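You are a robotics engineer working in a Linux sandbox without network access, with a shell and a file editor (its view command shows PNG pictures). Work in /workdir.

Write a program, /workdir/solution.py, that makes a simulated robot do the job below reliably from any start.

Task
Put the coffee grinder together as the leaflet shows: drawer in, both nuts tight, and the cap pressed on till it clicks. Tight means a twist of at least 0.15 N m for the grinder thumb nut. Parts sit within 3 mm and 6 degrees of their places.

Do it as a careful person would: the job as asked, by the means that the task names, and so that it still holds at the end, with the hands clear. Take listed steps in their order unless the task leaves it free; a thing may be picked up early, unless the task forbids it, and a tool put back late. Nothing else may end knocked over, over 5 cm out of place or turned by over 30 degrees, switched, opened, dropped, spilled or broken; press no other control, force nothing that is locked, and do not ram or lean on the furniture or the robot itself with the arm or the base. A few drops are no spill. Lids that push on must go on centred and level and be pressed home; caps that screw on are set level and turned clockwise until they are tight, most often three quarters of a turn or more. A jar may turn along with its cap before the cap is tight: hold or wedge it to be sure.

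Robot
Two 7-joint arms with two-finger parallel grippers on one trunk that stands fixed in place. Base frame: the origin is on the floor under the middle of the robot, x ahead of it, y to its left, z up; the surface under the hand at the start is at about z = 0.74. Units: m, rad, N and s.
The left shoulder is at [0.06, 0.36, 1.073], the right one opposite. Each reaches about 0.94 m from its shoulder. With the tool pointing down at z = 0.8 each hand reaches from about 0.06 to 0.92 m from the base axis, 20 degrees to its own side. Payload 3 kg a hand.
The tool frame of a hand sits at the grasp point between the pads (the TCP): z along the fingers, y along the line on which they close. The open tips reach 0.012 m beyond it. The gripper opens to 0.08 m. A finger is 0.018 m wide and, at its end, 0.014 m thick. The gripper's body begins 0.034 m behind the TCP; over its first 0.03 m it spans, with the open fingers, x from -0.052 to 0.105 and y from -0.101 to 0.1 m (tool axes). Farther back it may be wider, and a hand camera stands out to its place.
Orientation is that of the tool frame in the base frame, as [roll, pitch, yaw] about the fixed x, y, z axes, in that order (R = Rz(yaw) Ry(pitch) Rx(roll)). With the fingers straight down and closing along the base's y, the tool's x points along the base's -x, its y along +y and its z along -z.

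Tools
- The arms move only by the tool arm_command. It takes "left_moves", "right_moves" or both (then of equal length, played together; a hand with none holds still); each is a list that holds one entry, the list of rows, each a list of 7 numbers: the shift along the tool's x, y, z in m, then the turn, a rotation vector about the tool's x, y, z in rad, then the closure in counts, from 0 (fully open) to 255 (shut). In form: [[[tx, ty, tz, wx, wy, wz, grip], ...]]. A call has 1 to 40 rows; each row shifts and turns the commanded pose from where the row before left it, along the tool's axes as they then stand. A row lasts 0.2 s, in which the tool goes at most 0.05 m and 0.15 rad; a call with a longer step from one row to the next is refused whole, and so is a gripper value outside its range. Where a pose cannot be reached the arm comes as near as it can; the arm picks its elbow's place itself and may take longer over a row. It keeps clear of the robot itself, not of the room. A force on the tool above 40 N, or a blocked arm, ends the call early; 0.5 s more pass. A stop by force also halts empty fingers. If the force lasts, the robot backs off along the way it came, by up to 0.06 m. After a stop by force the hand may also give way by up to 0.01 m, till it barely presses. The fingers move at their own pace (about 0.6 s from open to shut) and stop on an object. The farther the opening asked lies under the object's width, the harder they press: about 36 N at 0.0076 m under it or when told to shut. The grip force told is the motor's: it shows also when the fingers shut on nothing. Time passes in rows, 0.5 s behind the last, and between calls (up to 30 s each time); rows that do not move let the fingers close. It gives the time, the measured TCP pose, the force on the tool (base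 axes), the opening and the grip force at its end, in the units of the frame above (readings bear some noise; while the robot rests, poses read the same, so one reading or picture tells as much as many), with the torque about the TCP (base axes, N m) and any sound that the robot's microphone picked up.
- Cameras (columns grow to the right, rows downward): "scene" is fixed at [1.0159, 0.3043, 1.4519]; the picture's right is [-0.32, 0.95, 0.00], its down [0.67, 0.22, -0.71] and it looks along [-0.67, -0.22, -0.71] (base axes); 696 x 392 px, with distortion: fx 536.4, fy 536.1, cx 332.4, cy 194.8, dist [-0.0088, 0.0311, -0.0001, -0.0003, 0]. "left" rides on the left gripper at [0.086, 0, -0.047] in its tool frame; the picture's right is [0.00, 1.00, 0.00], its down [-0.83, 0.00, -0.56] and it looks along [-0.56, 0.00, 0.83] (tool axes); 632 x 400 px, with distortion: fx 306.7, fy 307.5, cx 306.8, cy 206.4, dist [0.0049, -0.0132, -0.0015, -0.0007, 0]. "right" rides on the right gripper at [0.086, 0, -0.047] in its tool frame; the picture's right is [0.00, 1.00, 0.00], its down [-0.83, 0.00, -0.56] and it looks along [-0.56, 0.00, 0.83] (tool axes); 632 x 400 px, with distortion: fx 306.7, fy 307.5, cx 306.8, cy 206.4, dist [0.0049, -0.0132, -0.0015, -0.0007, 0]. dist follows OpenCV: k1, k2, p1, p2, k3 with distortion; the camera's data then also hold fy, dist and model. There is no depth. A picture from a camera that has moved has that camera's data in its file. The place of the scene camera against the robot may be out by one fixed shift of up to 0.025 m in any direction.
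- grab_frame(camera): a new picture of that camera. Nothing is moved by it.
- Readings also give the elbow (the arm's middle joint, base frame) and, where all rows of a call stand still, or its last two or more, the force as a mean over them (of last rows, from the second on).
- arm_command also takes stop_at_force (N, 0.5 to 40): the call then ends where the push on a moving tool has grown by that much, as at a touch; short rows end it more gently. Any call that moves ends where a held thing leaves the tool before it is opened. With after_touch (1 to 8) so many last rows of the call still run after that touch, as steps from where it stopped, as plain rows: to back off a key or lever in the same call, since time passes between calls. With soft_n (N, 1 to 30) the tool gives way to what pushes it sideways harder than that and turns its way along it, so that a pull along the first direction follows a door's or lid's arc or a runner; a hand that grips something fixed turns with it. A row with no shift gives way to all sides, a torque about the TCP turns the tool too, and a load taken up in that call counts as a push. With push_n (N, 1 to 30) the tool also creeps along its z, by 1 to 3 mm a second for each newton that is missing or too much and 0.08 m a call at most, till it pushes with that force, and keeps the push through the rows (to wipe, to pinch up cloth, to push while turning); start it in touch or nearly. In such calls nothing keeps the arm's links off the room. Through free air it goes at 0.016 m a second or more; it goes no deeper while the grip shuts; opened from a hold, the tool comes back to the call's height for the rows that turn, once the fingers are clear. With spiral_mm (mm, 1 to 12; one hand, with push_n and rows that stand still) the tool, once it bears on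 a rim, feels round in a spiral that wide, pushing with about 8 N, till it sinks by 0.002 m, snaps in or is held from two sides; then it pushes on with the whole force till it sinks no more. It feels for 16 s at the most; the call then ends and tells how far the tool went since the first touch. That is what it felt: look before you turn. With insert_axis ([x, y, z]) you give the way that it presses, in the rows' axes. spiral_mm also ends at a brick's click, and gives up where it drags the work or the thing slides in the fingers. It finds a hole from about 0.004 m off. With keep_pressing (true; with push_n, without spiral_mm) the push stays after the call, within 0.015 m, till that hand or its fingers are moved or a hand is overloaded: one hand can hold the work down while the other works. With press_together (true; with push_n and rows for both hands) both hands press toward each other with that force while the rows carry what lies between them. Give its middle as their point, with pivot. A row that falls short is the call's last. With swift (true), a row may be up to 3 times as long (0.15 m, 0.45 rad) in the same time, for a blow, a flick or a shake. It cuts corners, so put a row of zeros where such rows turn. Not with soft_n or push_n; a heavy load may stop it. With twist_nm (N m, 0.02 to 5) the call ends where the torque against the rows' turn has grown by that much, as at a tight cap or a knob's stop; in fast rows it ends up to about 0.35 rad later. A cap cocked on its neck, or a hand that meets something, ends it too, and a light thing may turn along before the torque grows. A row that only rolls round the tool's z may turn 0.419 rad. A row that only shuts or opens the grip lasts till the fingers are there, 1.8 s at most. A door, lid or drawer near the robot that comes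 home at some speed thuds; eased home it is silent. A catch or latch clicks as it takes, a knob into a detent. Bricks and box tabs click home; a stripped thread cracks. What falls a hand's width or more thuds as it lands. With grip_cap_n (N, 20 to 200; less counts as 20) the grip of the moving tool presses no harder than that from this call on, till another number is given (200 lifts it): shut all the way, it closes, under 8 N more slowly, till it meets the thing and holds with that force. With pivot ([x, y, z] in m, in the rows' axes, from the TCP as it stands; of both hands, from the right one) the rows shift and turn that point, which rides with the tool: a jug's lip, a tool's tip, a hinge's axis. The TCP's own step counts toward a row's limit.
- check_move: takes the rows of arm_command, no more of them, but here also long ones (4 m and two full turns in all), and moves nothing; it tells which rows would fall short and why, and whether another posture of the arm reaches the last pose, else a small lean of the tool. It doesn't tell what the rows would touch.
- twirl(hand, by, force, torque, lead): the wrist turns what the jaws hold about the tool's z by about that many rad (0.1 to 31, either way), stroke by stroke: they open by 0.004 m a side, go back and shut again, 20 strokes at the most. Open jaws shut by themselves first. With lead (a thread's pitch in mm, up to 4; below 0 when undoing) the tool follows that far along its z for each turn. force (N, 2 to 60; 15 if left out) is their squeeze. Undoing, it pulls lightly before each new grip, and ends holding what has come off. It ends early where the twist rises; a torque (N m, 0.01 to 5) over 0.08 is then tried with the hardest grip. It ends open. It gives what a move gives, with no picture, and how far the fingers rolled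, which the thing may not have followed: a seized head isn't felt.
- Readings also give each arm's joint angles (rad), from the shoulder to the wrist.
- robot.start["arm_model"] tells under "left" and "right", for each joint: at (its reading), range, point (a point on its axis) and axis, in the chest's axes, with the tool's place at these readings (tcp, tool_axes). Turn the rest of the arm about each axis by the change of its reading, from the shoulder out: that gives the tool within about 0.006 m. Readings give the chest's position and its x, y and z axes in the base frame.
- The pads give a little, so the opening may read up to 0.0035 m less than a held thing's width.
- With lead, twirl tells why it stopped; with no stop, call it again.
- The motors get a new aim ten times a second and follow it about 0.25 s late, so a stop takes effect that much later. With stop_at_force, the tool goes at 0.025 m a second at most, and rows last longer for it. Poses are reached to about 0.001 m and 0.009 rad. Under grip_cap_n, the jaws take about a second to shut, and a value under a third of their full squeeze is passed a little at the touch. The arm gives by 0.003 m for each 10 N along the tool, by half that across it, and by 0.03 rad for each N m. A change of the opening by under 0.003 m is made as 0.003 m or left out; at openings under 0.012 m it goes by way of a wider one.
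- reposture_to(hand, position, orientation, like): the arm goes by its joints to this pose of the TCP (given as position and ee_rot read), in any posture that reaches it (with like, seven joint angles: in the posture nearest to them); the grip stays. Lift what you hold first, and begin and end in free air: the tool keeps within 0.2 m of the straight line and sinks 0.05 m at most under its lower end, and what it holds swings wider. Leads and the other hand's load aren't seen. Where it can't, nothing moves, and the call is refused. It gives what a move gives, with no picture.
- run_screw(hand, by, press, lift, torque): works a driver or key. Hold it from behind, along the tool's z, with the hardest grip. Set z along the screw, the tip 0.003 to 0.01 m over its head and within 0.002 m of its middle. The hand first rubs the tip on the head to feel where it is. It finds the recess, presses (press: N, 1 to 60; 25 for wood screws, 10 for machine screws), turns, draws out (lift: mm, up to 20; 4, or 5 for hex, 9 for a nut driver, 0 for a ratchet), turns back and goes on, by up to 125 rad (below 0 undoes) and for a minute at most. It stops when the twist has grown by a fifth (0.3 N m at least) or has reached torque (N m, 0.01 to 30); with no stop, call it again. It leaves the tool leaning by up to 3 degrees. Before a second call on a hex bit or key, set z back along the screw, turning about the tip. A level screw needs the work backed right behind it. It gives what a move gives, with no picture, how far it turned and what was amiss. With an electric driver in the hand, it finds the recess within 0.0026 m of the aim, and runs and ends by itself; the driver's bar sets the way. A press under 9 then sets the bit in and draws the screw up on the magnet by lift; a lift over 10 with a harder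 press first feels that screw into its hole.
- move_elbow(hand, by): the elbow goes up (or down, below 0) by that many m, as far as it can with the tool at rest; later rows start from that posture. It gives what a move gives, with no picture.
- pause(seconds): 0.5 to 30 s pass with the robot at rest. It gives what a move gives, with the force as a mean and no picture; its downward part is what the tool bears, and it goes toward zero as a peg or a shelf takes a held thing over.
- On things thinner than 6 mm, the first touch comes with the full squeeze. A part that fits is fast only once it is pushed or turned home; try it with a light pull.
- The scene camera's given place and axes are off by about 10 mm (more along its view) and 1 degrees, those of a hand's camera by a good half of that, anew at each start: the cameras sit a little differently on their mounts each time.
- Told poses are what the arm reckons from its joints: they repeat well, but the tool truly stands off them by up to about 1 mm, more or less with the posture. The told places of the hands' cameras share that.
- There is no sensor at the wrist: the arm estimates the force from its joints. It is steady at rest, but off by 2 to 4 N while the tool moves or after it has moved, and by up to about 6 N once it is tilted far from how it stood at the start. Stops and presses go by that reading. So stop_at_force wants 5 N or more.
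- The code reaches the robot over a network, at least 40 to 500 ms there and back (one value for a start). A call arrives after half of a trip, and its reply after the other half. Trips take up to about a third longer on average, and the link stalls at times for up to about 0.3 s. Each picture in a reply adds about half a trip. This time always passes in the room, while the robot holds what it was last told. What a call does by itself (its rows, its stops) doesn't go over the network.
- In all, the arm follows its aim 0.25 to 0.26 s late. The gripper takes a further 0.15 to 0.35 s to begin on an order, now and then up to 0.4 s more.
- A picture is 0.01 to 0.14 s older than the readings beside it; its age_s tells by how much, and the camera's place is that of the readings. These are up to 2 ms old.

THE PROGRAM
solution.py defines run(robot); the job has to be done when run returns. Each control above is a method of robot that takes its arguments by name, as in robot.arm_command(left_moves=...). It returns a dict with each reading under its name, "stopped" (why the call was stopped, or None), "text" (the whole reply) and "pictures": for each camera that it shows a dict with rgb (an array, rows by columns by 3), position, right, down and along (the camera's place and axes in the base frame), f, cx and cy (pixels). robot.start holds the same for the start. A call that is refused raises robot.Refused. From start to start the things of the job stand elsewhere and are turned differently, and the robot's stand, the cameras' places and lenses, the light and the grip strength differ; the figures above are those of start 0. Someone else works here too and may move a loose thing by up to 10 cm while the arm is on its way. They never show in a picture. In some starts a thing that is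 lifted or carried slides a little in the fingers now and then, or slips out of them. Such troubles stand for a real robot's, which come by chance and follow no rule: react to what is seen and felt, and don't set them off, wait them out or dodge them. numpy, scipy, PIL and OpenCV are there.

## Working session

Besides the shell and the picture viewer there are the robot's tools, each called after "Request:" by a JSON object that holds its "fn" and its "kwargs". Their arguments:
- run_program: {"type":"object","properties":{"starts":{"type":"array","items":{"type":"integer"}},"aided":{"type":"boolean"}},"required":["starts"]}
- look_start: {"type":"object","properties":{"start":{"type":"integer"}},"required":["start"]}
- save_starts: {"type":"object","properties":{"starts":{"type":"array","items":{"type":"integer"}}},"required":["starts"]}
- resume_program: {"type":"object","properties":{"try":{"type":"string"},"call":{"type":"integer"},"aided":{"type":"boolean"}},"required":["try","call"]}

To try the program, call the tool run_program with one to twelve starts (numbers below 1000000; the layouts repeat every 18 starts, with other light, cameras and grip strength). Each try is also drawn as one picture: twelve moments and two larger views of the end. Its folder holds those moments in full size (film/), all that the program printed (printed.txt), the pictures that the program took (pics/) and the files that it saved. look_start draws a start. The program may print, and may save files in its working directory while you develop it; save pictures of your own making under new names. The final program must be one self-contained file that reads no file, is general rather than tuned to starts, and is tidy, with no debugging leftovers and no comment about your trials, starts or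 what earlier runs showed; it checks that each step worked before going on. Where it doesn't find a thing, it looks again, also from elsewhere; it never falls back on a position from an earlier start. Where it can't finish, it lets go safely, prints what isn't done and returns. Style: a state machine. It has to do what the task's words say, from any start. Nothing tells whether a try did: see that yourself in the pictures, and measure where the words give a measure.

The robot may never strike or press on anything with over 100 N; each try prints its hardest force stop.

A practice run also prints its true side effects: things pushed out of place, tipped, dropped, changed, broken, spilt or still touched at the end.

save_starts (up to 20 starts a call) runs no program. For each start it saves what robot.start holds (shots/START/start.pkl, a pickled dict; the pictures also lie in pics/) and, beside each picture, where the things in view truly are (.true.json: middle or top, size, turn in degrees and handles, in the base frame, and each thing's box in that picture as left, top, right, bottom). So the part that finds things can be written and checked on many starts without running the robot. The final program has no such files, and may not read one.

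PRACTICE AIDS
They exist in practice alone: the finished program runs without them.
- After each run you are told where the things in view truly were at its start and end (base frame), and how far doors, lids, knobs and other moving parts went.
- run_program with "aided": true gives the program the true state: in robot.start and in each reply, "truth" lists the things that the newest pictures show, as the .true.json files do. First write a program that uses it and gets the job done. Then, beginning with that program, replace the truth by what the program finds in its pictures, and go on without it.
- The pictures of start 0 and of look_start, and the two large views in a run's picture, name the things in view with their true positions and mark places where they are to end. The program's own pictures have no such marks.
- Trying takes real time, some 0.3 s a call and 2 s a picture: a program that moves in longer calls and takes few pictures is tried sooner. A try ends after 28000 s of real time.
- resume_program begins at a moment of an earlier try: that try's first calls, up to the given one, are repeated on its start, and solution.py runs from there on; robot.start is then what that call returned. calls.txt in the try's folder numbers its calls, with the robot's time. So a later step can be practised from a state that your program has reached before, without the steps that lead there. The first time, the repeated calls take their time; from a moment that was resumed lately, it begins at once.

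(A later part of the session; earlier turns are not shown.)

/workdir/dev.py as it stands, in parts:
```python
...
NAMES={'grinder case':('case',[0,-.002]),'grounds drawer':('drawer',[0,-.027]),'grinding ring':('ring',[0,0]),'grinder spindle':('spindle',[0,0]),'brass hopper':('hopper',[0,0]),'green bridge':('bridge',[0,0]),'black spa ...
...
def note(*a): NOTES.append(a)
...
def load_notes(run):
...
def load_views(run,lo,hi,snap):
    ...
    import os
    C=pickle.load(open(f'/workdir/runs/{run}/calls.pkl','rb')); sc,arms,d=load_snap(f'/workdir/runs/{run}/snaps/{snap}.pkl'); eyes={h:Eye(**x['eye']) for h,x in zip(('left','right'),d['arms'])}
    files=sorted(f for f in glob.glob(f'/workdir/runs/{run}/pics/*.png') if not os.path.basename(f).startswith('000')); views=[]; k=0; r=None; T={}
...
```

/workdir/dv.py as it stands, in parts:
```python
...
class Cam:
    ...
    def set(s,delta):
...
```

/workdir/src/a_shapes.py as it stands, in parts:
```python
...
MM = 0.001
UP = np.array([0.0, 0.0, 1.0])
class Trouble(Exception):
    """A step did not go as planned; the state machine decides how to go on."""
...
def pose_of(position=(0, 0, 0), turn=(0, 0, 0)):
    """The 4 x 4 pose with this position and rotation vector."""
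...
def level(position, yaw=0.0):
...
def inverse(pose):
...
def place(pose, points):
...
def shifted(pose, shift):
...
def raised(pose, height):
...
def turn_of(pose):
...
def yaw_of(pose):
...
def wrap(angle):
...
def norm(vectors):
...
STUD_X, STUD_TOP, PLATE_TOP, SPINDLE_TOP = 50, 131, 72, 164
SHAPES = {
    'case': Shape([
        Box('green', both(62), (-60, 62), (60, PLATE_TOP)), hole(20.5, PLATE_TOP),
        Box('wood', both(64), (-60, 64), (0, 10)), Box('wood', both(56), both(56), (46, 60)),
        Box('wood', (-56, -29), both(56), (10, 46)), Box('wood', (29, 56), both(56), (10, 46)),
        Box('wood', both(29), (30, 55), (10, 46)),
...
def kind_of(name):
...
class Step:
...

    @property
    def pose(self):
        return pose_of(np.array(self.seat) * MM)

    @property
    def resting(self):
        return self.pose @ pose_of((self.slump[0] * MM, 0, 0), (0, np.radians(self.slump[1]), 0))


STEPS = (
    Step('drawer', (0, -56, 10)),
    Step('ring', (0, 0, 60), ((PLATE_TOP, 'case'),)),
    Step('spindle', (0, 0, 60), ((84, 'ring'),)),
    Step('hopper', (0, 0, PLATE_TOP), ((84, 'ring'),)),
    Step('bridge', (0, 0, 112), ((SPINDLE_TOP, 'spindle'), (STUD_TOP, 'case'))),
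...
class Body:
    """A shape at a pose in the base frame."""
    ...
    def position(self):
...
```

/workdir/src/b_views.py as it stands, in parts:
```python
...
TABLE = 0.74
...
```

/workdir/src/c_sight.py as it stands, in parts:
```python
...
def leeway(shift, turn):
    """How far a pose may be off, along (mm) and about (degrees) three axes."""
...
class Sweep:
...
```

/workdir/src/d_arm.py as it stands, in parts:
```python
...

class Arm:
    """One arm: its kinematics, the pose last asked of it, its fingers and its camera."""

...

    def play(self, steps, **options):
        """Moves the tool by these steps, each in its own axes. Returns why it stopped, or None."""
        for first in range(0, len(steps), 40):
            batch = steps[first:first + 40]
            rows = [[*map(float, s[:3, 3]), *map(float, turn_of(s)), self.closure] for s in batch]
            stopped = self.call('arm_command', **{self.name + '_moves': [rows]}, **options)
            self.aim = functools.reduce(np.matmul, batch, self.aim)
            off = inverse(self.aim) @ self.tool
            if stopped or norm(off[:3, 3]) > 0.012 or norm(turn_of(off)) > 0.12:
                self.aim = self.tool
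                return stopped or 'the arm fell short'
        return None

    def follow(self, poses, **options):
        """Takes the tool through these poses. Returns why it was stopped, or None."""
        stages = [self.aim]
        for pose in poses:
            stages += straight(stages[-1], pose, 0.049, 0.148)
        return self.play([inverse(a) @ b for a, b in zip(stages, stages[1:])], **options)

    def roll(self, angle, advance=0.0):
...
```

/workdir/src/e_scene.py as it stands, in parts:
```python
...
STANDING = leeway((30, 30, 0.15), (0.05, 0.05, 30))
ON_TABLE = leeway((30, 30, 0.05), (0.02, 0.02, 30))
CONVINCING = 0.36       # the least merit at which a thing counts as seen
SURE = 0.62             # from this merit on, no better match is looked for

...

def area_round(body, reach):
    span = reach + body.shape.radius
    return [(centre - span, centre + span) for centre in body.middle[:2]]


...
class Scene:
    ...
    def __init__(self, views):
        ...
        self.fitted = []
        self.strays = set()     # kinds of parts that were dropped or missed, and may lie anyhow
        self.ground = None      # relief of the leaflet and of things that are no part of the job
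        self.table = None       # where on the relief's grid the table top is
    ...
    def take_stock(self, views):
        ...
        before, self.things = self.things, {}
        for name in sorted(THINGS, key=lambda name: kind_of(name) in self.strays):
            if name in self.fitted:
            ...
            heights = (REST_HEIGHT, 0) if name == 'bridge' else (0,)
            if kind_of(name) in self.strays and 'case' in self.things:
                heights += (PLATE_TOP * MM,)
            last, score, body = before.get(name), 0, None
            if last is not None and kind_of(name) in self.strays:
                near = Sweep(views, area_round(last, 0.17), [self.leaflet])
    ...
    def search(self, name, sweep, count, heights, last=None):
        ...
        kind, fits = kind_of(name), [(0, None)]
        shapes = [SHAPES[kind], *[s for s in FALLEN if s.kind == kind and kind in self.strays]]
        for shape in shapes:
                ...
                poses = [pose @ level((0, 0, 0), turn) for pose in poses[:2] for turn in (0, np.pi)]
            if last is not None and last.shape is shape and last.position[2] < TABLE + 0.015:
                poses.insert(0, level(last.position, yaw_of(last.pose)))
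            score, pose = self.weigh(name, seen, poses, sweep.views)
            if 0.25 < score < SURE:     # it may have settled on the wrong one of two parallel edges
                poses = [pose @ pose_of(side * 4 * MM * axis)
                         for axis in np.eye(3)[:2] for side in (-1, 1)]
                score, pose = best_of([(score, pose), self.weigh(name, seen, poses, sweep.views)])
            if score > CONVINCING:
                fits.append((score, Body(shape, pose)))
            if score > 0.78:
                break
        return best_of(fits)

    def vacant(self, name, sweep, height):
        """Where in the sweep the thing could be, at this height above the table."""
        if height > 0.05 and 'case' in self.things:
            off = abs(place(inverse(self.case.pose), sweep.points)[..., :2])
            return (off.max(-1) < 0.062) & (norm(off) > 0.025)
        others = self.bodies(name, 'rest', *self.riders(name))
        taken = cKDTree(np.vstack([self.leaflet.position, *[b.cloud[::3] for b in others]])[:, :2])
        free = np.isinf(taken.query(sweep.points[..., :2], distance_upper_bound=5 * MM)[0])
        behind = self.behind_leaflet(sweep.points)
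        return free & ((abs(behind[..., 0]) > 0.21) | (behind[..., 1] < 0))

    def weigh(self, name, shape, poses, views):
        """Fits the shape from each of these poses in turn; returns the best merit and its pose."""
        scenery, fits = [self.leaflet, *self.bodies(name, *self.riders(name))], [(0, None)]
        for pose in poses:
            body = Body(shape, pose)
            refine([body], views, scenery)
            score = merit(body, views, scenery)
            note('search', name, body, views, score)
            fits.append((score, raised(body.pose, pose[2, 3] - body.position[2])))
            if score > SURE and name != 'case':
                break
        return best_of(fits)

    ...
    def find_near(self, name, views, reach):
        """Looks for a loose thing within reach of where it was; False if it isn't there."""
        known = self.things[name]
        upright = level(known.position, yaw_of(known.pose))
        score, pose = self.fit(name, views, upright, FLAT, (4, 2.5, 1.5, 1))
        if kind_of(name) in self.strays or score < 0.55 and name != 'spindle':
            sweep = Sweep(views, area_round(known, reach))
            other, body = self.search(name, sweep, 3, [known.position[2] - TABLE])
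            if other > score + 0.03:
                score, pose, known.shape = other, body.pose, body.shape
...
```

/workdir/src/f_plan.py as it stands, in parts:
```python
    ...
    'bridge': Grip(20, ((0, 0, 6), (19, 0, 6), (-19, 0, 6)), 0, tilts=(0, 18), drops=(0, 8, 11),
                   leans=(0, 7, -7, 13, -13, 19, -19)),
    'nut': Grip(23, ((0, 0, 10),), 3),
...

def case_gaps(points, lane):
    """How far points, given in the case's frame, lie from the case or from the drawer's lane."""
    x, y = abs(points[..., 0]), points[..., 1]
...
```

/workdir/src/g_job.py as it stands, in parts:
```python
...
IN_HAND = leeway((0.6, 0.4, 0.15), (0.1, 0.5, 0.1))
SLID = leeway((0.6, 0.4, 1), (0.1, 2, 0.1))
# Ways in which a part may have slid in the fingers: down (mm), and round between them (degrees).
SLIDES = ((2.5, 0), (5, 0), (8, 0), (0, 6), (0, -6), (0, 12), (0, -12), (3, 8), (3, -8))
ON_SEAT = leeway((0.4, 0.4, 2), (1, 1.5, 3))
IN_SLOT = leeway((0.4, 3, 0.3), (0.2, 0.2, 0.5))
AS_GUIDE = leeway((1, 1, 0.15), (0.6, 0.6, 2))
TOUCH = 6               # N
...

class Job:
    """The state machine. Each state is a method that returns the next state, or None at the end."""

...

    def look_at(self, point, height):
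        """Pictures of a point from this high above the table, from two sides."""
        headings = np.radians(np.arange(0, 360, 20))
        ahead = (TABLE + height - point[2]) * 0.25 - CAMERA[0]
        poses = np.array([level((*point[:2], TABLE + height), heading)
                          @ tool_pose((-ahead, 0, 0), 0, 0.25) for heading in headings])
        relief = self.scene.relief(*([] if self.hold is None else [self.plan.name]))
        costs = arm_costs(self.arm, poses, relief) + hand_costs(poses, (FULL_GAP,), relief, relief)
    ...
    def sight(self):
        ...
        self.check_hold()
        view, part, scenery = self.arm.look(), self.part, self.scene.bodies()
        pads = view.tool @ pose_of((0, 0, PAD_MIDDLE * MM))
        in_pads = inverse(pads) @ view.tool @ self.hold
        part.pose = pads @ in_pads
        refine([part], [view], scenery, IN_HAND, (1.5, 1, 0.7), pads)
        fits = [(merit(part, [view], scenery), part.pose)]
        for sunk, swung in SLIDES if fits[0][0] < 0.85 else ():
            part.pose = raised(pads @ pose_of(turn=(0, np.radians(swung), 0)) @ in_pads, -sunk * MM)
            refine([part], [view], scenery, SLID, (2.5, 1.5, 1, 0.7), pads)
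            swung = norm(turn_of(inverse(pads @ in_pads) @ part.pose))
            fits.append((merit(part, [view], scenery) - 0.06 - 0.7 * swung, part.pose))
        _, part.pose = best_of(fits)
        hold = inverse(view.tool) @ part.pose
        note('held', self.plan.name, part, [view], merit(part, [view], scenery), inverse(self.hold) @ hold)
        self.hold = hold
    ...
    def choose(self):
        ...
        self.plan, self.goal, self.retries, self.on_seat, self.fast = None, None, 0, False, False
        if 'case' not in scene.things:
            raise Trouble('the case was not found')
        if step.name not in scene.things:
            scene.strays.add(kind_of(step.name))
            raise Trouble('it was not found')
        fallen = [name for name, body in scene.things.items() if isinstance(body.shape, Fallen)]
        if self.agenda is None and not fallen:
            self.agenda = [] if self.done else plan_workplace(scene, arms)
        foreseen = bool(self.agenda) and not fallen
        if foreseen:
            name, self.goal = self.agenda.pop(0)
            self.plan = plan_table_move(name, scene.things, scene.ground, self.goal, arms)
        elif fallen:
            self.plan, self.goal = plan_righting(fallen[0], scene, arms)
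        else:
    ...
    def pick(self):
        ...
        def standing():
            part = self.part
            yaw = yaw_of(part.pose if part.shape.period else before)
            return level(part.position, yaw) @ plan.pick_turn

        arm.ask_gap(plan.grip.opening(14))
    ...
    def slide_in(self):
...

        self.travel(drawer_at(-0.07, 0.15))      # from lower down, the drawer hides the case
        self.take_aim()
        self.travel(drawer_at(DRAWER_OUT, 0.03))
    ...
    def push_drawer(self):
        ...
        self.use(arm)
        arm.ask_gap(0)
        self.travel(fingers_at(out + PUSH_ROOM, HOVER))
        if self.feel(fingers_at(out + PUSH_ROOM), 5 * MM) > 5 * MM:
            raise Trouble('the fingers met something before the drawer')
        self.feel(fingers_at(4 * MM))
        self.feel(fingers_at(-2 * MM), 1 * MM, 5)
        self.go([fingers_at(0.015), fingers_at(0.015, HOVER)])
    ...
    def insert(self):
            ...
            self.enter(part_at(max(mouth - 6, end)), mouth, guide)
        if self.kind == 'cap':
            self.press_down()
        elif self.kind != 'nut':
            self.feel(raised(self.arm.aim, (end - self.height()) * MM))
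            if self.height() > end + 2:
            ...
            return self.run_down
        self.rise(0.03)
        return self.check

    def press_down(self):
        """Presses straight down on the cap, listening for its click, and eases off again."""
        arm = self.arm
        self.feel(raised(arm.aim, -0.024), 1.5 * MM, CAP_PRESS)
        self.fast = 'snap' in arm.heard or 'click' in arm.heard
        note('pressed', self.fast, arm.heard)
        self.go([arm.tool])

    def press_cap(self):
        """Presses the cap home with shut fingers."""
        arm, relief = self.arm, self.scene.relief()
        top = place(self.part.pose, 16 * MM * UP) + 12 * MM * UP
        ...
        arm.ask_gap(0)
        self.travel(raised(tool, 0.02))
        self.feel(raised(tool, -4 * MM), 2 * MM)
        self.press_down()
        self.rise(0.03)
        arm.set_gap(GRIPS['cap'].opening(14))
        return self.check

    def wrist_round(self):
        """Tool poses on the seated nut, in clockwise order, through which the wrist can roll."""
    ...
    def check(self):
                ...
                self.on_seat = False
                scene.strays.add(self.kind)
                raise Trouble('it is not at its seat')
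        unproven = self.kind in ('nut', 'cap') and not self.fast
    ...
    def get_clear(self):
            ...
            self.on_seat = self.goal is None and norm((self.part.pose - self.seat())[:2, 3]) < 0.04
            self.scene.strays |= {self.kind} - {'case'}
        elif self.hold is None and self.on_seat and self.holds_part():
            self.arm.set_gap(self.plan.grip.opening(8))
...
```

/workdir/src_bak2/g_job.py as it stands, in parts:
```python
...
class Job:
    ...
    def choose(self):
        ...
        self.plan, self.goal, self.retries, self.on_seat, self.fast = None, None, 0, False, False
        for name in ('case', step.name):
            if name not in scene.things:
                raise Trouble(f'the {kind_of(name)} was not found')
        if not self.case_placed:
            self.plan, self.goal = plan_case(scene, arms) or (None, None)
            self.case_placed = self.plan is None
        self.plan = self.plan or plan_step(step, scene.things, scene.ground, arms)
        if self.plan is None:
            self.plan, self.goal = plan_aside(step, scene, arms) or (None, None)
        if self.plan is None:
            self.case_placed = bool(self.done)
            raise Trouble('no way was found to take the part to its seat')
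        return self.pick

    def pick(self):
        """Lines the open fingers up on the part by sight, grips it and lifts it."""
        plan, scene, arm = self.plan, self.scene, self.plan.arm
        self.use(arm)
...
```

View /workdir/v/a.png

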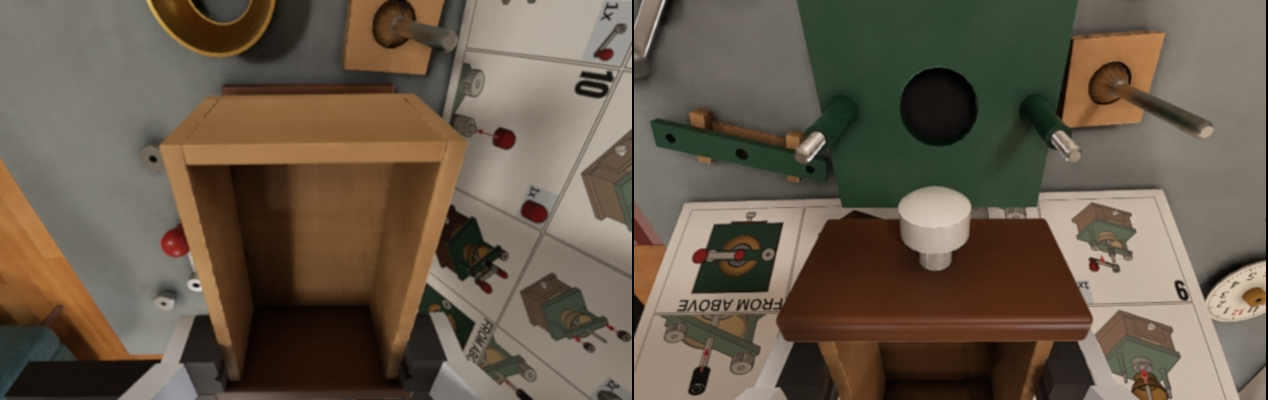

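```bash
cd /workdir; cat > /tmp/e.py <<'E'
from sub import sub
sub('a_shapes.py',
"""    @property
    def cloud(self):
        return place(self.pose, self.shape.cloud)
""",
"""    @property
    def cloud(self):
        return place(self.pose, self.shape.cloud)

    @property
    def leans(self):
        return self.pose[2, 2] < np.cos(np.radians(3))

    @property
    def settled(self):
        \"\"\"Its pose without the slight tilt that fitting leaves; a real lean is kept.\"\"\"
        return self.pose if self.leans else level(self.position, yaw_of(self.pose))
""")
sub('d_arm.py',
"""    def play(self, steps, **options):
        \"\"\"Moves the tool by these steps, each in its own axes. Returns why it stopped, or None.\"\"\"
        for first in range(0, len(steps), 40):
            batch = steps[first:first + 40]
            rows = [[*map(float, s[:3, 3]), *map(float, turn_of(s)), self.closure] for s in batch]
            stopped = self.call('arm_command', **{self.name + '_moves': [rows]}, **options)
            self.aim = functools.reduce(np.matmul, batch, self.aim)
            off = inverse(self.aim) @ self.tool
            if stopped or norm(off[:3, 3]) > 0.012 or norm(turn_of(off)) > 0.12:
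                self.aim = self.tool
                return stopped or 'the arm fell short'
        return None

    def follow(self, poses, **options):
        \"\"\"Takes the tool through these poses. Returns why it was stopped, or None.\"\"\"
        stages = [self.aim]
        for pose in poses:
            stages += straight(stages[-1], pose, 0.049, 0.148)
        return self.play([inverse(a) @ b for a, b in zip(stages, stages[1:])], **options)
""",
"""    def command(self, steps, **options):
        rows = [[*map(float, s[:3, 3]), *map(float, turn_of(s)), self.closure] for s in steps]
        stopped = self.call('arm_command', **{self.name + '_moves': [rows]}, **options)
        self.aim = functools.reduce(np.matmul, steps, self.aim)
        return stopped

    def play(self, steps, **options):
        \"\"\"Moves the tool by these steps, each in its own axes. Returns why it stopped, or None.\"\"\"
        for first in range(0, len(steps), 40):
            stopped = self.command(steps[first:first + 40], **options)
            off = inverse(self.aim) @ self.tool
            if stopped:
                self.aim = self.tool
                return stopped
            if norm(off[:3, 3]) > 0.012 or norm(turn_of(off)) > 0.12:
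                self.command(steps_through([self.aim, self.tool])[:40])     # takes the order back
                self.aim = self.tool
                return 'the arm fell short'
        return None

    def follow(self, poses, **options):
        \"\"\"Takes the tool through these poses. Returns why it was stopped, or None.\"\"\"
        return self.play(steps_through([self.aim, *poses]), **options)
""",
"""class Arm:
""",
"""def steps_through(poses):
    \"\"\"Steps, each short enough for one row, that lead from the first pose through the others.\"\"\"
    stages = poses[:1]
    for pose in poses[1:]:
        stages += straight(stages[-1], pose, 0.049, 0.148)
    return [inverse(a) @ b for a, b in zip(stages, stages[1:])]


class Arm:
""")
sub('e_scene.py',
"""ON_TABLE = leeway((30, 30, 0.05), (0.02, 0.02, 30))
""",
"""ON_TABLE = leeway((30, 30, 0.05), (0.02, 0.02, 30))
LEANING = leeway((30, 30, 10), (15, 15, 30))
""",
"""        self.strays = set()     # kinds of parts that were dropped or missed, and may lie anyhow
""",
"""        self.strays = set()     # things that were dropped or missed, and may lie anyhow
""",
"""key=lambda name: kind_of(name) in self.strays):""", """key=lambda name: name in self.strays and name != 'case'):""",
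"""            if kind_of(name) in self.strays and 'case' in self.things:""", """            if name in self.strays and 'case' in self.things:""",
"""            if last is not None and kind_of(name) in self.strays:""", """            if last is not None and name in self.strays:""",
"""if s.kind == kind and kind in self.strays]]""", """if s.kind == kind and name in self.strays]]""",
"""            if last is not None and last.shape is shape and last.position[2] < TABLE + 0.015:
""",
"""            if last is not None and last.shape is shape and last.position[2] < TABLE + 0.013:
""",
"""            if score > CONVINCING:
                fits.append((score, Body(shape, pose)))
            if score > 0.78:
                break
        return best_of(fits)
""",
"""            fits.append((score, Body(shape, pose)))
            if score > 0.78:
                break
        if name in self.strays and best_of(fits)[0] < SURE:
            fits += [self.prop_up(name, body, sweep.views) for score, body in fits if score > 0.1]
        score, body = best_of(fits)
        return (score, body) if score > CONVINCING else (0, None)

    def prop_up(self, name, flat, views):
        \"\"\"The merit and the body of a thing if it leans on something, near a poor flat match.\"\"\"
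        others = self.bodies(name, *self.riders(name))
        props = cKDTree(np.vstack([body.cloud for body in (self.leaflet, *others)]))
        fits = [(0, None)]
        if name != 'case' and props.query(flat.cloud)[0].min() > 0.01:
            return fits[0]
        tilt = min(0.35, 0.016 / flat.shape.radius)
        for bearing in np.radians(np.arange(0, 360, 60)):
            turn = tilt * np.array([np.cos(bearing), np.sin(bearing), 0])
            body = Body(flat.shape, pose_of(flat.middle, turn) @ pose_of(-flat.middle) @ flat.pose)
            body.pose = raised(body.pose, TABLE - body.cloud[:, 2].min())
            refine([body], views, others, LEANING, (8, 6, 4, 2.5, 1.5, 1))
            score = merit(body, views, others)
            note('search', name, body, views, score)
            propped = name == 'case' or props.query(body.cloud)[0].min() < 3 * MM
            if propped and body.cloud[:, 2].min() > TABLE - 2 * MM:
                fits.append((score - 0.08, body))
        return best_of(fits)
""",
"""        scenery, fits = [self.leaflet, *self.bodies(name, *self.riders(name))], [(0, None)]
        for pose in poses:
            body = Body(shape, pose)
            refine([body], views, scenery)
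            score = merit(body, views, scenery)
""",
"""        scenery, fits = [self.leaflet, *self.bodies(name, *self.riders(name))], [(0, None)]
        for pose in poses:
            body = Body(shape, pose)
            refine([body], views, scenery)
            taken = any(norm(other.middle - body.middle) < 7 * MM for other in scenery)
            score = 0 if taken else merit(body, views, scenery)
""",
"""        upright = level(known.position, yaw_of(known.pose))
        score, pose = self.fit(name, views, upright, FLAT, (4, 2.5, 1.5, 1))
        if kind_of(name) in self.strays or score < 0.55 and name != 'spindle':
            sweep = Sweep(views, area_round(known, reach))
            other, body = self.search(name, sweep, 3, [known.position[2] - TABLE])
""",
"""        score, pose = self.fit(name, views, known.settled, FLAT, (4, 2.5, 1.5, 1))
        if name in self.strays or score < 0.55 and name != 'spindle':
            sweep = Sweep(views, area_round(known, reach))
            other, body = self.search(name, sweep, 3, [known.cloud[:, 2].min() - TABLE])
""",
"""        known = self.things[name]
        upright = level(known.position, yaw_of(known.pose))
        score, pose = self.fit(name, views, upright, STANDING, (2.5, 1.5, 0.8))
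        if score > CONVINCING:
""",
"""        start, reaches = self.things[name].settled, (2.5, 1.5, 0.8)
        fits = [self.fit(name, views, start, STANDING, reaches)]
        for pose in poses_beside(start, 2.5 * MM) if fits[0][0] < 0.55 else ():
            score, pose = self.fit(name, views, pose, STANDING, reaches)
            fits.append((score - 0.05, pose))
        score, pose = best_of(fits)
        if score > CONVINCING:
""",
"""                poses = [pose @ pose_of(side * 4 * MM * axis)
                         for axis in np.eye(3)[:2] for side in (-1, 1)]
""",
"""                poses = poses_beside(pose, 4 * MM)
""",
"""def area_round(body, reach):
""",
"""def poses_beside(pose, distance):
    return [pose @ pose_of(side * distance * axis) for axis in np.eye(3)[:2] for side in (-1, 1)]


def area_round(body, reach):
""")
sub('f_plan.py',
"""leans=(0, 7, -7, 13, -13, 19, -19)),""", """leans=(0, 7, -7, 19, -19)),""",
"""def case_gaps(points, lane):
""",
"""def plan_unpropping(name, scene, arms):
    \"\"\"A plan to stand a leaning thing on the bare table, and its goal there.\"\"\"
    places = free_places(scene.things[name].shape, room_on_table(scene, scene.bodies()), arms)
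    for poses in itertools.islice(places, 6):
        for goal in poses:
            plan = plan_table_move(name, scene.things, scene.ground, goal, arms)
            if plan:
                return plan, goal
    return None, None


def case_gaps(points, lane):
""")
sub('g_job.py',
"""SLID = leeway((0.6, 0.4, 1), (0.1, 2, 0.1))
# Ways in which a part may have slid in the fingers: down (mm), and round between them (degrees).
SLIDES = ((2.5, 0), (5, 0), (8, 0), (0, 6), (0, -6), (0, 12), (0, -12), (3, 8), (3, -8))
""",
"""# Ways in which a part may have slid in the fingers: down (mm), and round between them (degrees).
SLIDES = ((2.5, 0), (5, 0), (8, 0), (0, 6), (0, -6), (0, 12), (0, -12), (3, 8), (3, -8))
# Some can also turn about another of their own axes there (degrees).
SWIVELS = {'crank': (0, 0, 5), 'bridge': (4, 0, 0)}
""",
"""    def look_at(self, point, height):
        \"\"\"Pictures of a point from this high above the table, from two sides.\"\"\"
        headings = np.radians(np.arange(0, 360, 20))
        ahead = (TABLE + height - point[2]) * 0.25 - CAMERA[0]
        poses = np.array([level((*point[:2], TABLE + height), heading)
                          @ tool_pose((-ahead, 0, 0), 0, 0.25) for heading in headings])
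""",
"""    def facing(self, point, tool):
        \"\"\"The tool pose, shifted on the level so that the camera sees the point past the hand's load.\"\"\"
        slope = 0.5
        if self.hold is not None:
            x, _, z = (place(self.hold, self.part.shape.cloud) - CAMERA).T
            slope = np.clip((-x / z).min() / 2, 0.1, slope)
        ray, toward = tool[:3, :3] @ (-slope, 0, 1), point - place(tool, CAMERA)
        return shifted(tool, toward - ray * toward[2] / ray[2])

    def look_at(self, point, height):
        \"\"\"Pictures of a point from this high above the table, from two sides.\"\"\"
        headings = np.radians(np.arange(0, 360, 20))
        poses = np.array([self.facing(point, tool_pose((TABLE + height) * UP, heading, 0.25))
                          for heading in headings])
""",
"""        view, part, scenery = self.arm.look(), self.part, self.scene.bodies()
        pads = view.tool @ pose_of((0, 0, PAD_MIDDLE * MM))
        in_pads = inverse(pads) @ view.tool @ self.hold
        part.pose = pads @ in_pads
        refine([part], [view], scenery, IN_HAND, (1.5, 1, 0.7), pads)
        fits = [(merit(part, [view], scenery), part.pose)]
        for sunk, swung in SLIDES if fits[0][0] < 0.85 else ():
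            part.pose = raised(pads @ pose_of(turn=(0, np.radians(swung), 0)) @ in_pads, -sunk * MM)
            refine([part], [view], scenery, SLID, (2.5, 1.5, 1, 0.7), pads)
            swung = norm(turn_of(inverse(pads @ in_pads) @ part.pose))
            fits.append((merit(part, [view], scenery) - 0.06 - 0.7 * swung, part.pose))
        _, part.pose = best_of(fits)
        hold = inverse(view.tool) @ part.pose
""",
"""        view, part, scenery = self.arm.look(), self.part, self.scene.bodies()
        part.pose = view.tool @ self.hold
        fit_in_hand(part, view, scenery, np.array(SWIVELS.get(self.kind, (0, 0, 0))))
        hold = inverse(view.tool) @ part.pose
""",
"""class Job:
""",
"""def fit_in_hand(part, view, scenery, swivel):
    \"\"\"Fits a held part to the view, trying the ways in which it may have slid if it matches ill.\"\"\"
    pads, start = view.tool @ pose_of((0, 0, PAD_MIDDLE * MM)), part.pose
    refine([part], [view], scenery, IN_HAND, (1.5, 1, 0.7), pads)
    fits = [(merit(part, [view], scenery), part.pose)]
    doubt = leeway((0.6, 0.4, 1), (0.1, 2, 0.1) + 0.6 * swivel)
    slides = itertools.product(((0, 0), *SLIDES), (0, 1, -1) if swivel.any() else (0,))
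    for (sunk, swung), side in slides if fits[0][0] < 0.85 else ():
        swing = pads @ pose_of(turn=(0, np.radians(swung), 0)) @ inverse(pads)
        part.pose = raised(swing @ start @ pose_of(turn=np.radians(side * swivel)), -sunk * MM)
        refine([part], [view], scenery, doubt, (2.5, 1.5, 1, 0.7), pads)
        turned = norm(turn_of(inverse(start) @ part.pose))
        fits.append((merit(part, [view], scenery) - 0.06 - 0.7 * turned, part.pose))
    _, part.pose = best_of(fits)


class Job:
""",
"""        if 'case' not in scene.things:
            raise Trouble('the case was not found')
        if step.name not in scene.things:
            scene.strays.add(kind_of(step.name))
            raise Trouble('it was not found')
        fallen = [name for name, body in scene.things.items() if isinstance(body.shape, Fallen)]
        if self.agenda is None and not fallen:
            self.agenda = [] if self.done else plan_workplace(scene, arms)
        foreseen = bool(self.agenda) and not fallen
        if foreseen:
            name, self.goal = self.agenda.pop(0)
            self.plan = plan_table_move(name, scene.things, scene.ground, self.goal, arms)
        elif fallen:
""",
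"""        for name in ('case', step.name):
            if name not in scene.things:
                scene.strays.add(name)
                raise Trouble(f'the {name} was not found')
        fallen = [name for name, body in scene.things.items() if isinstance(body.shape, Fallen)]
        in_order = not fallen and not scene.case.leans
        if self.agenda is None and in_order:
            self.agenda = [] if self.done else plan_workplace(scene, arms)
        foreseen = bool(self.agenda) and in_order
        if foreseen:
            name, self.goal = self.agenda.pop(0)
            self.plan = plan_table_move(name, scene.things, scene.ground, self.goal, arms)
        elif scene.case.leans:
            self.plan, self.goal = plan_unpropping('case', scene, arms)
            self.retries = 1
        elif fallen:
""",
"""            yaw = yaw_of(part.pose if part.shape.period else before)
            return level(part.position, yaw) @ plan.pick_turn
""",
"""            if part.shape.period or part.leans:
                return part.settled @ plan.pick_turn
            return level(part.position, yaw_of(before)) @ plan.pick_turn
""",
"""        self.travel(drawer_at(-0.07, 0.15))      # from lower down, the drawer hides the case
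""",
"""        self.travel(self.facing(place(self.scene.case.pose, PLATE_TOP * MM * UP), drawer_at(0, 0.16)))
""",
"""        if self.kind == 'cap':
            self.press_down()
        elif self.kind != 'nut':
""",
"""        if self.kind not in ('nut', 'cap'):
""",
"""        self.rise(0.03)
        return self.check

    def press_down(self):
        \"\"\"Presses straight down on the cap, listening for its click, and eases off again.\"\"\"
        arm = self.arm
        self.feel(raised(arm.aim, -0.024), 1.5 * MM, CAP_PRESS)
        self.fast = 'snap' in arm.heard or 'click' in arm.heard
        note('pressed', self.fast, arm.heard)
        self.go([arm.tool])

    def press_cap(self):
        \"\"\"Presses the cap home with shut fingers.\"\"\"
""",
"""        if self.rise(0.03) > 0.01:
            raise Trouble(f'the fingers do not come clear of the {self.kind}')
        return self.press_cap if self.kind == 'cap' else self.check

    def press_cap(self):
        \"\"\"Presses the cap home with shut fingers, listening for its click.\"\"\"
""",
"""        arm.ask_gap(0)
        self.travel(raised(tool, 0.02))
        self.feel(raised(tool, -4 * MM), 2 * MM)
        self.press_down()
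        self.rise(0.03)
""",
"""        self.travel(raised(tool, 0.02))
        arm.set_gap(0)
        self.feel(raised(tool, -4 * MM), 2 * MM)
        self.feel(raised(arm.aim, -0.024), 1.5 * MM, CAP_PRESS)
        self.fast = 'snap' in arm.heard or 'click' in arm.heard
        note('pressed', self.fast, arm.heard)
        self.go([raised(arm.tool, 0.03)])
""",
"""                scene.strays.add(self.kind)
                raise Trouble('it is not at its seat')""",
"""                scene.strays.add(step.name)
                raise Trouble('it is not at its seat')""",
"""            self.scene.strays |= {self.kind} - {'case'}
""",
"""            self.scene.strays.add(self.plan.name)
""")
E
python3 - < /tmp/e.py; cat > t_h.py <<'E'
from dev import *
import re,os
for run in sys.argv[2:]:
    N=load_notes(run); C=pickle.load(open(f'runs/{run}/calls.pkl','rb'))
    for n in N:
        if n['what']!='held' or kind_of(n['name']) not in sys.argv[1].split(',') or n.get('lie') is not None: continue
        T=C[n['call']-1][2].get('truth') or []; T=T['things'] if isinstance(T,dict) else T
        T=[t for t in T if NAMES.get(t['name'],[0])[0]==kind_of(n['name'])]
        if not T: continue
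        t=T[0]; b=n['body']; sc=[b]+n['others']
        def rep(): return '%.2f tilt %4.1f dyaw %5.1f d %s'%(merit(b,n['views'],sc),np.degrees(np.arccos(b.pose[2,2])),np.degrees(wrap(2*(np.radians(t['yaw'])-yaw_of(b.pose)))/2),np.round((t['centre']-b.middle)*1e3,1))
        o=rep(); t0=time.time(); fit_in_hand(b,n['views'][0],sc,np.array(SWIVELS.get(kind_of(n['name']),(0,0,0))))
        print(run[4:],n['call'],n['name'][:3],'true',t.get('tilt'),'|',o,'->',rep(),'%.1fs'%(time.time()-t0))
E
OMP_NUM_THREADS=1 python3 - crank,bridge 026_start62 026_start56 022_start55 026_start58 026_start70 025_start7 < t_h.py
```

```text
start62 137 bri true 0 | 0.77 tilt  0.3 dyaw  -0.2 d [-0.5 -1.  -0.1] -> 0.77 tilt  0.3 dyaw  -0.2 d [-0.5 -1.  -0.1] 1.6s
start62 139 bri true 0 | 0.84 tilt  0.3 dyaw   0.3 d [-0.6 -0.5  0.4] -> 0.84 tilt  0.4 dyaw   0.2 d [-0.6 -0.5  0.5] 1.6s
start62 143 bri true 0 | 0.80 tilt  0.2 dyaw  -0.2 d [-0.5 -0.9 -0. ] -> 0.80 tilt  0.2 dyaw  -0.2 d [-0.5 -0.9 -0. ] 1.8s
start62 321 cra true 6 | 0.43 tilt  0.1 dyaw   5.2 d [ 1.2 -3.5 -4.1] -> 0.75 tilt  5.3 dyaw   0.3 d [ 0.5 -0.9 -1.1] 2.3s
start62 323 cra true 6 | 0.41 tilt  0.1 dyaw   5.2 d [ 1.  -2.8 -4.6] -> 0.72 tilt  5.5 dyaw   0.3 d [ 0.3 -0.4 -1.4] 2.5s
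start62 333 cra true 7 | 0.41 tilt  0.3 dyaw   5.7 d [ 1.  -3.3 -5.4] -> 0.74 tilt  6.7 dyaw   0.3 d [ 0.2 -0.7 -1.7] 2.3s
start62 335 cra true 7 | 0.42 tilt  0.0 dyaw   5.1 d [ 1.3 -3.1 -4.9] -> 0.72 tilt  5.8 dyaw  -0.0 d [ 0.5 -0.5 -1.5] 2.4s
start62 345 cra true 13 | 0.32 tilt  0.1 dyaw   7.0 d [ 0.3 -3.3 -8.3] -> 0.59 tilt 12.4 dyaw   1.1 d [ 0.1 -0.8 -1. ] 2.3s
start62 347 cra true 13 | 0.35 tilt  0.9 dyaw   7.0 d [ 0.2 -2.7 -8.2] -> 0.60 tilt 12.4 dyaw   1.1 d [ 0.3 -0.3 -1.5] 2.6s
start62 357 cra true 13 | 0.31 tilt  0.6 dyaw   6.8 d [ 2.7  1.4 -8.2] -> 0.69 tilt 11.9 dyaw   0.5 d [ 0.4 -0.4 -1.3] 1.6s
start62 509 cra true 5 | 0.70 tilt  7.7 dyaw   3.1 d [ 1.4 -2.1 -0.3] -> 0.84 tilt  5.1 dyaw   0.5 d [ 0.8 -0.4 -1.3] 1.9s
start62 511 cra true 3 | 0.66 tilt  0.3 dyaw   3.2 d [ 1.6 -2.1 -0.2] -> 0.83 tilt  2.1 dyaw   0.4 d [ 0.8 -0.4 -0.9] 2.1s
start56 140 bri true 10 | 0.53 tilt  0.3 dyaw  -0.2 d [ 0.7 -1.1 -1.6] -> 0.79 tilt  5.0 dyaw   0.3 d [ 0.6 -0.9 -0.8] 1.8s
start56 142 bri true 10 | 0.56 tilt  0.1 dyaw  -0.1 d [ 0.9 -0.8 -0.9] -> 0.80 tilt  5.2 dyaw   0.1 d [ 0.8 -0.6 -0.2] 1.9s
start56 152 bri true 12 | 0.64 tilt  0.8 dyaw  -0.4 d [ 1.  -0.8  0.2] -> 0.79 tilt  5.2 dyaw  -0.0 d [ 1.  -0.6  0.2] 1.8s
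start56 154 bri true 11 | 0.59 tilt  0.3 dyaw  -0.4 d [ 0.4 -1.1 -0.8] -> 0.79 tilt  4.9 dyaw   0.1 d [ 0.4 -1.  -1. ] 1.8s
start56 164 bri true 12 | 0.62 tilt  0.3 dyaw   0.0 d [ 0.6 -0.8  0.5] -> 0.76 tilt  4.7 dyaw   0.4 d [ 0.5 -0.7  0.4] 1.8s
start56 166 bri true 12 | 0.62 tilt  0.2 dyaw   0.0 d [ 1.5 -0.6  0.3] -> 0.76 tilt  4.6 dyaw   0.4 d [ 1.4 -0.5  0.1] 1.9s
start56 176 bri true 13 | 0.55 tilt  1.5 dyaw  -1.1 d [ 0.8 -0.9  0.4] -> 0.79 tilt  6.1 dyaw  -0.2 d [ 0.8 -0.8  1. ] 1.3s
start56 217 bri true 6 | 0.59 tilt  0.0 dyaw   0.9 d [-0.6  0.5 -1.4] -> 0.74 tilt  2.7 dyaw   0.5 d [-0.6  0.5 -1. ] 1.7s
start56 219 bri true 6 | 0.60 tilt  0.1 dyaw   0.8 d [-0.2  0.1 -1.1] -> 0.73 tilt  1.3 dyaw   0.5 d [-0.3 -0.  -0.7] 1.8s
start56 223 bri true 6 | 0.61 tilt  0.1 dyaw   0.8 d [-0.4  1.1 -1. ] -> 0.62 tilt  0.1 dyaw   0.8 d [-0.5  1.1 -1. ] 1.6s
start56 392 cra true 5 | 0.58 tilt  5.7 dyaw   3.4 d [-1.2 -2.2 -0.1] -> 0.57 tilt  5.6 dyaw   3.4 d [-1.2 -2.1 -0.2] 2.2s
start56 394 cra true 1 | 0.66 tilt  0.3 dyaw   3.9 d [-1.  -2.9 -0.2] -> 0.65 tilt  0.3 dyaw   3.9 d [-1.  -2.9 -0.3] 2.2s
start55 142 bri true 8 | 0.54 tilt  0.2 dyaw   1.3 d [-0.   0.  -0.6] -> 0.68 tilt  3.9 dyaw   0.8 d [-0.2  0.  -0.1] 1.9s
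start55 144 bri true 8 | 0.52 tilt  0.2 dyaw   0.8 d [ 0.3  0.3 -0.4] -> 0.66 tilt  3.5 dyaw   0.6 d [ 0.   0.2 -0.2] 2.1s
start55 148 bri true 8 | 0.53 tilt  0.1 dyaw   0.7 d [ 0.  -0.2 -1.2] -> 0.69 tilt  4.4 dyaw   0.3 d [-0.2 -0.2 -0.9] 2.1s
start55 153 bri true 9 | 0.57 tilt  1.8 dyaw  -0.1 d [-0.3 -0.   0.5] -> 0.79 tilt  4.9 dyaw   0.3 d [ 0.2 -0.  -0.4] 1.7s
start55 322 cra true 0 | 0.69 tilt  0.1 dyaw  -0.2 d [-1.4 -0.5 -1. ] -> 0.69 tilt  0.1 dyaw  -0.2 d [-1.5 -0.5 -0.9] 2.1s
start55 324 cra true 0 | 0.71 tilt  0.2 dyaw  -0.8 d [-0.9 -0.1 -0.6] -> 0.81 tilt  0.7 dyaw  -1.3 d [-1.2 -0.1 -0.3] 2.1s
start58 118 bri true 2 | 0.72 tilt  0.2 dyaw   0.1 d [ 0.6 -0.8 -0. ] -> 0.73 tilt  0.3 dyaw   0.0 d [ 0.6 -0.8 -0. ] 1.9s
start58 120 bri true 2 | 0.76 tilt  0.1 dyaw   0.5 d [ 0.1 -0.  -0.4] -> 0.78 tilt  0.1 dyaw   0.5 d [ 0.1 -0.  -0.5] 1.8s
start58 124 bri true 2 | 0.66 tilt  0.5 dyaw   0.4 d [ 0.2  0.1 -0.3] -> 0.65 tilt  0.5 dyaw   0.4 d [ 0.2  0.1 -0.3] 1.7s
start58 291 cra true 0 | 0.83 tilt  0.3 dyaw  -0.4 d [ 0.4 -0.5 -1.1] -> 0.83 tilt  0.3 dyaw  -0.4 d [ 0.4 -0.5 -1.1] 2.2s
start58 293 cra true 0 | 0.80 tilt  0.3 dyaw   0.1 d [ 0.8 -0.2 -1.2] -> 0.80 tilt  0.3 dyaw   0.2 d [ 0.8 -0.2 -1.2] 2.4s
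start70 122 bri true 0 | 0.75 tilt  0.3 dyaw   0.1 d [0.4 0.  0.6] -> 0.75 tilt  0.3 dyaw   0.1 d [0.4 0.  0.6] 1.7s
start70 124 bri true 0 | 0.75 tilt  0.3 dyaw   0.1 d [ 0.5  0.  -0.5] -> 0.75 tilt  0.3 dyaw   0.1 d [ 0.5  0.  -0.5] 1.8s
start70 128 bri true 0 | 0.66 tilt  0.4 dyaw   0.1 d [ 0.5 -0.4 -0.2] -> 0.66 tilt  0.4 dyaw   0.1 d [ 0.5 -0.5 -0.2] 2.0s
start70 302 cra true 3 | 0.49 tilt  0.8 dyaw  -5.0 d [-0.1  3.2 -3.2] -> 0.91 tilt  2.5 dyaw  -0.7 d [ 0.6  1.  -1.5] 2.4s
start70 304 cra true 4 | 0.48 tilt  0.6 dyaw  -4.6 d [ 0.2  3.3 -3.3] -> 0.85 tilt  3.4 dyaw  -0.2 d [ 0.9  0.9 -1.2] 2.8s
start7 177 bri true 5 | 0.73 tilt  0.6 dyaw   0.3 d [-0.9 -1.   0.5] -> 0.80 tilt  0.8 dyaw   0.7 d [-0.9 -1.3 -0.2] 1.8s
start7 179 bri true 5 | 0.70 tilt  0.5 dyaw  -0.7 d [-1.  -0.1  0. ] -> 0.72 tilt  0.8 dyaw  -0.7 d [-0.9 -0.1 -0.1] 1.9s
start7 183 bri true 5 | 0.71 tilt  0.1 dyaw  -0.2 d [-0.4 -0.1 -0.4] -> 0.72 tilt  0.2 dyaw  -0.2 d [-0.4 -0.1 -0.5] 1.9s
start7 386 cra true 3 | 0.56 tilt  0.5 dyaw   3.6 d [ 0.7 -1.9 -2.6] -> 0.79 tilt  3.2 dyaw   0.3 d [ 0.9 -0.2 -1. ] 2.3s
start7 388 cra true 3 | 0.56 tilt  0.5 dyaw   2.9 d [ 0.7 -2.1 -2.7] -> 0.82 tilt  2.4 dyaw  -0.1 d [ 1.  -0.7 -1.3] 2.5s
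```

```bash
cd /workdir; cat > t_b.py <<'E'
from dev import *
import re
for run in sys.argv[1:]:
    N=load_notes(run); L=open(f'runs/{run}/log.txt').read().splitlines(); o=[]
    checks={}
    for l in L:
        m=re.match(r'(\d+) +CHECK (\D+\d?) (True|False)',l)
        if m: checks[m.group(2)]=int(m.group(1))
    plan=[l for i,l in enumerate(L) if 'plan' in l and 'pick bridge' in L[i-1]][-1].split()
    for step in ('bridge','nut 1','nut 2','spacer','crank','cap'):
        n=[n for n in N if n['call']==checks.get(step) and n['name']=='case']
        if not n: continue
        n=n[-1]; case=n['body']; V=n['views']; things={k:Body(SHAPES[kind_of(k)],p) for k,p in n['things'].items()}; things['case']=case
        def fit(name,doubt):
            st=[s for s in STEPS if s.name==name][0]; best=[]
            for yaw in ((-.1,0,.1) if name=='crank' else (0,)):
                b=things[name]; b.pose=case.pose@level((0,0,0),yaw)@st.resting; refine([b],V,list(things.values()),doubt,(2.5,1.5,1,.7)); best.append((merit(b,V,list(things.values())),b.pose))
            s,p=best_of(best); things[name].pose=p; return s,inverse(case.pose)@p
        s,p=fit('bridge',leeway((2,2,.3),(.1,.1,2))); t='%s b%.1f'%(step[:2]+step[-1],p[0,3]*1e3)
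        if step in('crank','cap'):
            s,p=fit('crank',leeway((1,1,.5),(2,2,5))); t+=' cr(%.2f) x%.1f tilt %.1f yaw %.1f'%(s,p[0,3]*1e3,np.degrees(np.arccos(p[2,2])),np.degrees(yaw_of(p)))
        if step=='cap': s,p=fit('cap',leeway((2,2,1),(.5,.5,2))); t+=' cap %.1f,%.1f'%tuple(p[:2,3]*1e3)
        o.append(t)
    print(run[4:],'drop',plan[8],' | '.join(o))
E
OMP_NUM_THREADS=1 python3 - 026_start56 026_start58 026_start62 026_start64 026_start70 022_start54 022_start55 022_start75 025_start7 < t_b.py
```

```text
start56 drop 8 bre b-0.8 | nu1 b-0.5 | nu2 b-1.0 | spr b-0.6 | crk b-0.7 cr(0.55) x0.6 tilt 4.8 yaw 3.3 | cap b-0.8 cr(0.39) x0.4 tilt 2.8 yaw 3.5 cap 1.2,1.7
start58 drop 8 bre b0.3 | nu1 b0.4 | nu2 b0.0 | spr b0.4 | crk b0.1 cr(0.78) x0.9 tilt 4.3 yaw -0.7 | cap b0.2 cr(0.83) x1.2 tilt 4.9 yaw 1.5 cap 2.6,0.7
start62 drop 8 bre b-0.4 | nu1 b-0.0 | nu2 b-0.3 | spr b-0.5 | crk b-0.1 cr(0.82) x1.1 tilt 4.3 yaw 4.6 | cap b-0.2 cr(0.79) x0.8 tilt 4.3 yaw 5.5 cap 1.8,0.9
start64 drop 11 bre b-0.6 | nu1 b-0.4 | nu2 b-0.6 | spr b-0.4 | crk b-0.7 cr(0.84) x0.2 tilt 3.4 yaw 0.7 | cap b-0.6 cr(0.82) x-0.1 tilt 2.0 yaw 6.9 cap 0.3,-0.8
start70 drop 8 bre b-0.4 | nu1 b0.1 | nu2 b-0.1 | spr b0.1 | crk b-0.1 cr(0.75) x0.9 tilt 4.5 yaw -5.1 | cap b-0.1 cr(0.80) x1.0 tilt 4.7 yaw -5.1 cap 2.1,0.3
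start54 drop 8 bre b-0.1 | nu1 b-0.0 | nu2 b-0.2 | spr b-0.1 | crk b-0.4 cr(0.74) x0.5 tilt 4.9 yaw 0.6 | cap b-0.2 cr(0.77) x0.6 tilt 3.6 yaw -3.5 cap 1.4,-0.0
start55 drop 8 bre b-0.8 | nu1 b-0.6 | nu2 b-1.7 | spr b-0.8 | crk b-0.8 cr(0.74) x1.3 tilt 3.9 yaw -0.5 | cap b-0.9 cr(0.73) x1.0 tilt 4.3 yaw -2.9 cap 2.4,-0.3
start75 drop 8 bre b-0.6 | nu1 b-0.5 | nu2 b-0.7 | spr b-0.7 | crk b-0.6 cr(0.65) x0.9 tilt 4.2 yaw -0.3 | cap b-0.7 cr(0.71) x0.4 tilt 3.2 yaw -2.4 cap 1.2,1.1
start7 drop 8 bre b-0.6 | nu1 b-0.6 | nu2 b-0.4 | spr b-0.5 | crk b-1.1 cr(0.71) x-0.2 tilt 2.8 yaw 3.5 | cap b-0.7 cr(0.72) x0.5 tilt 3.2 yaw 5.2 cap 1.7,0.1
```

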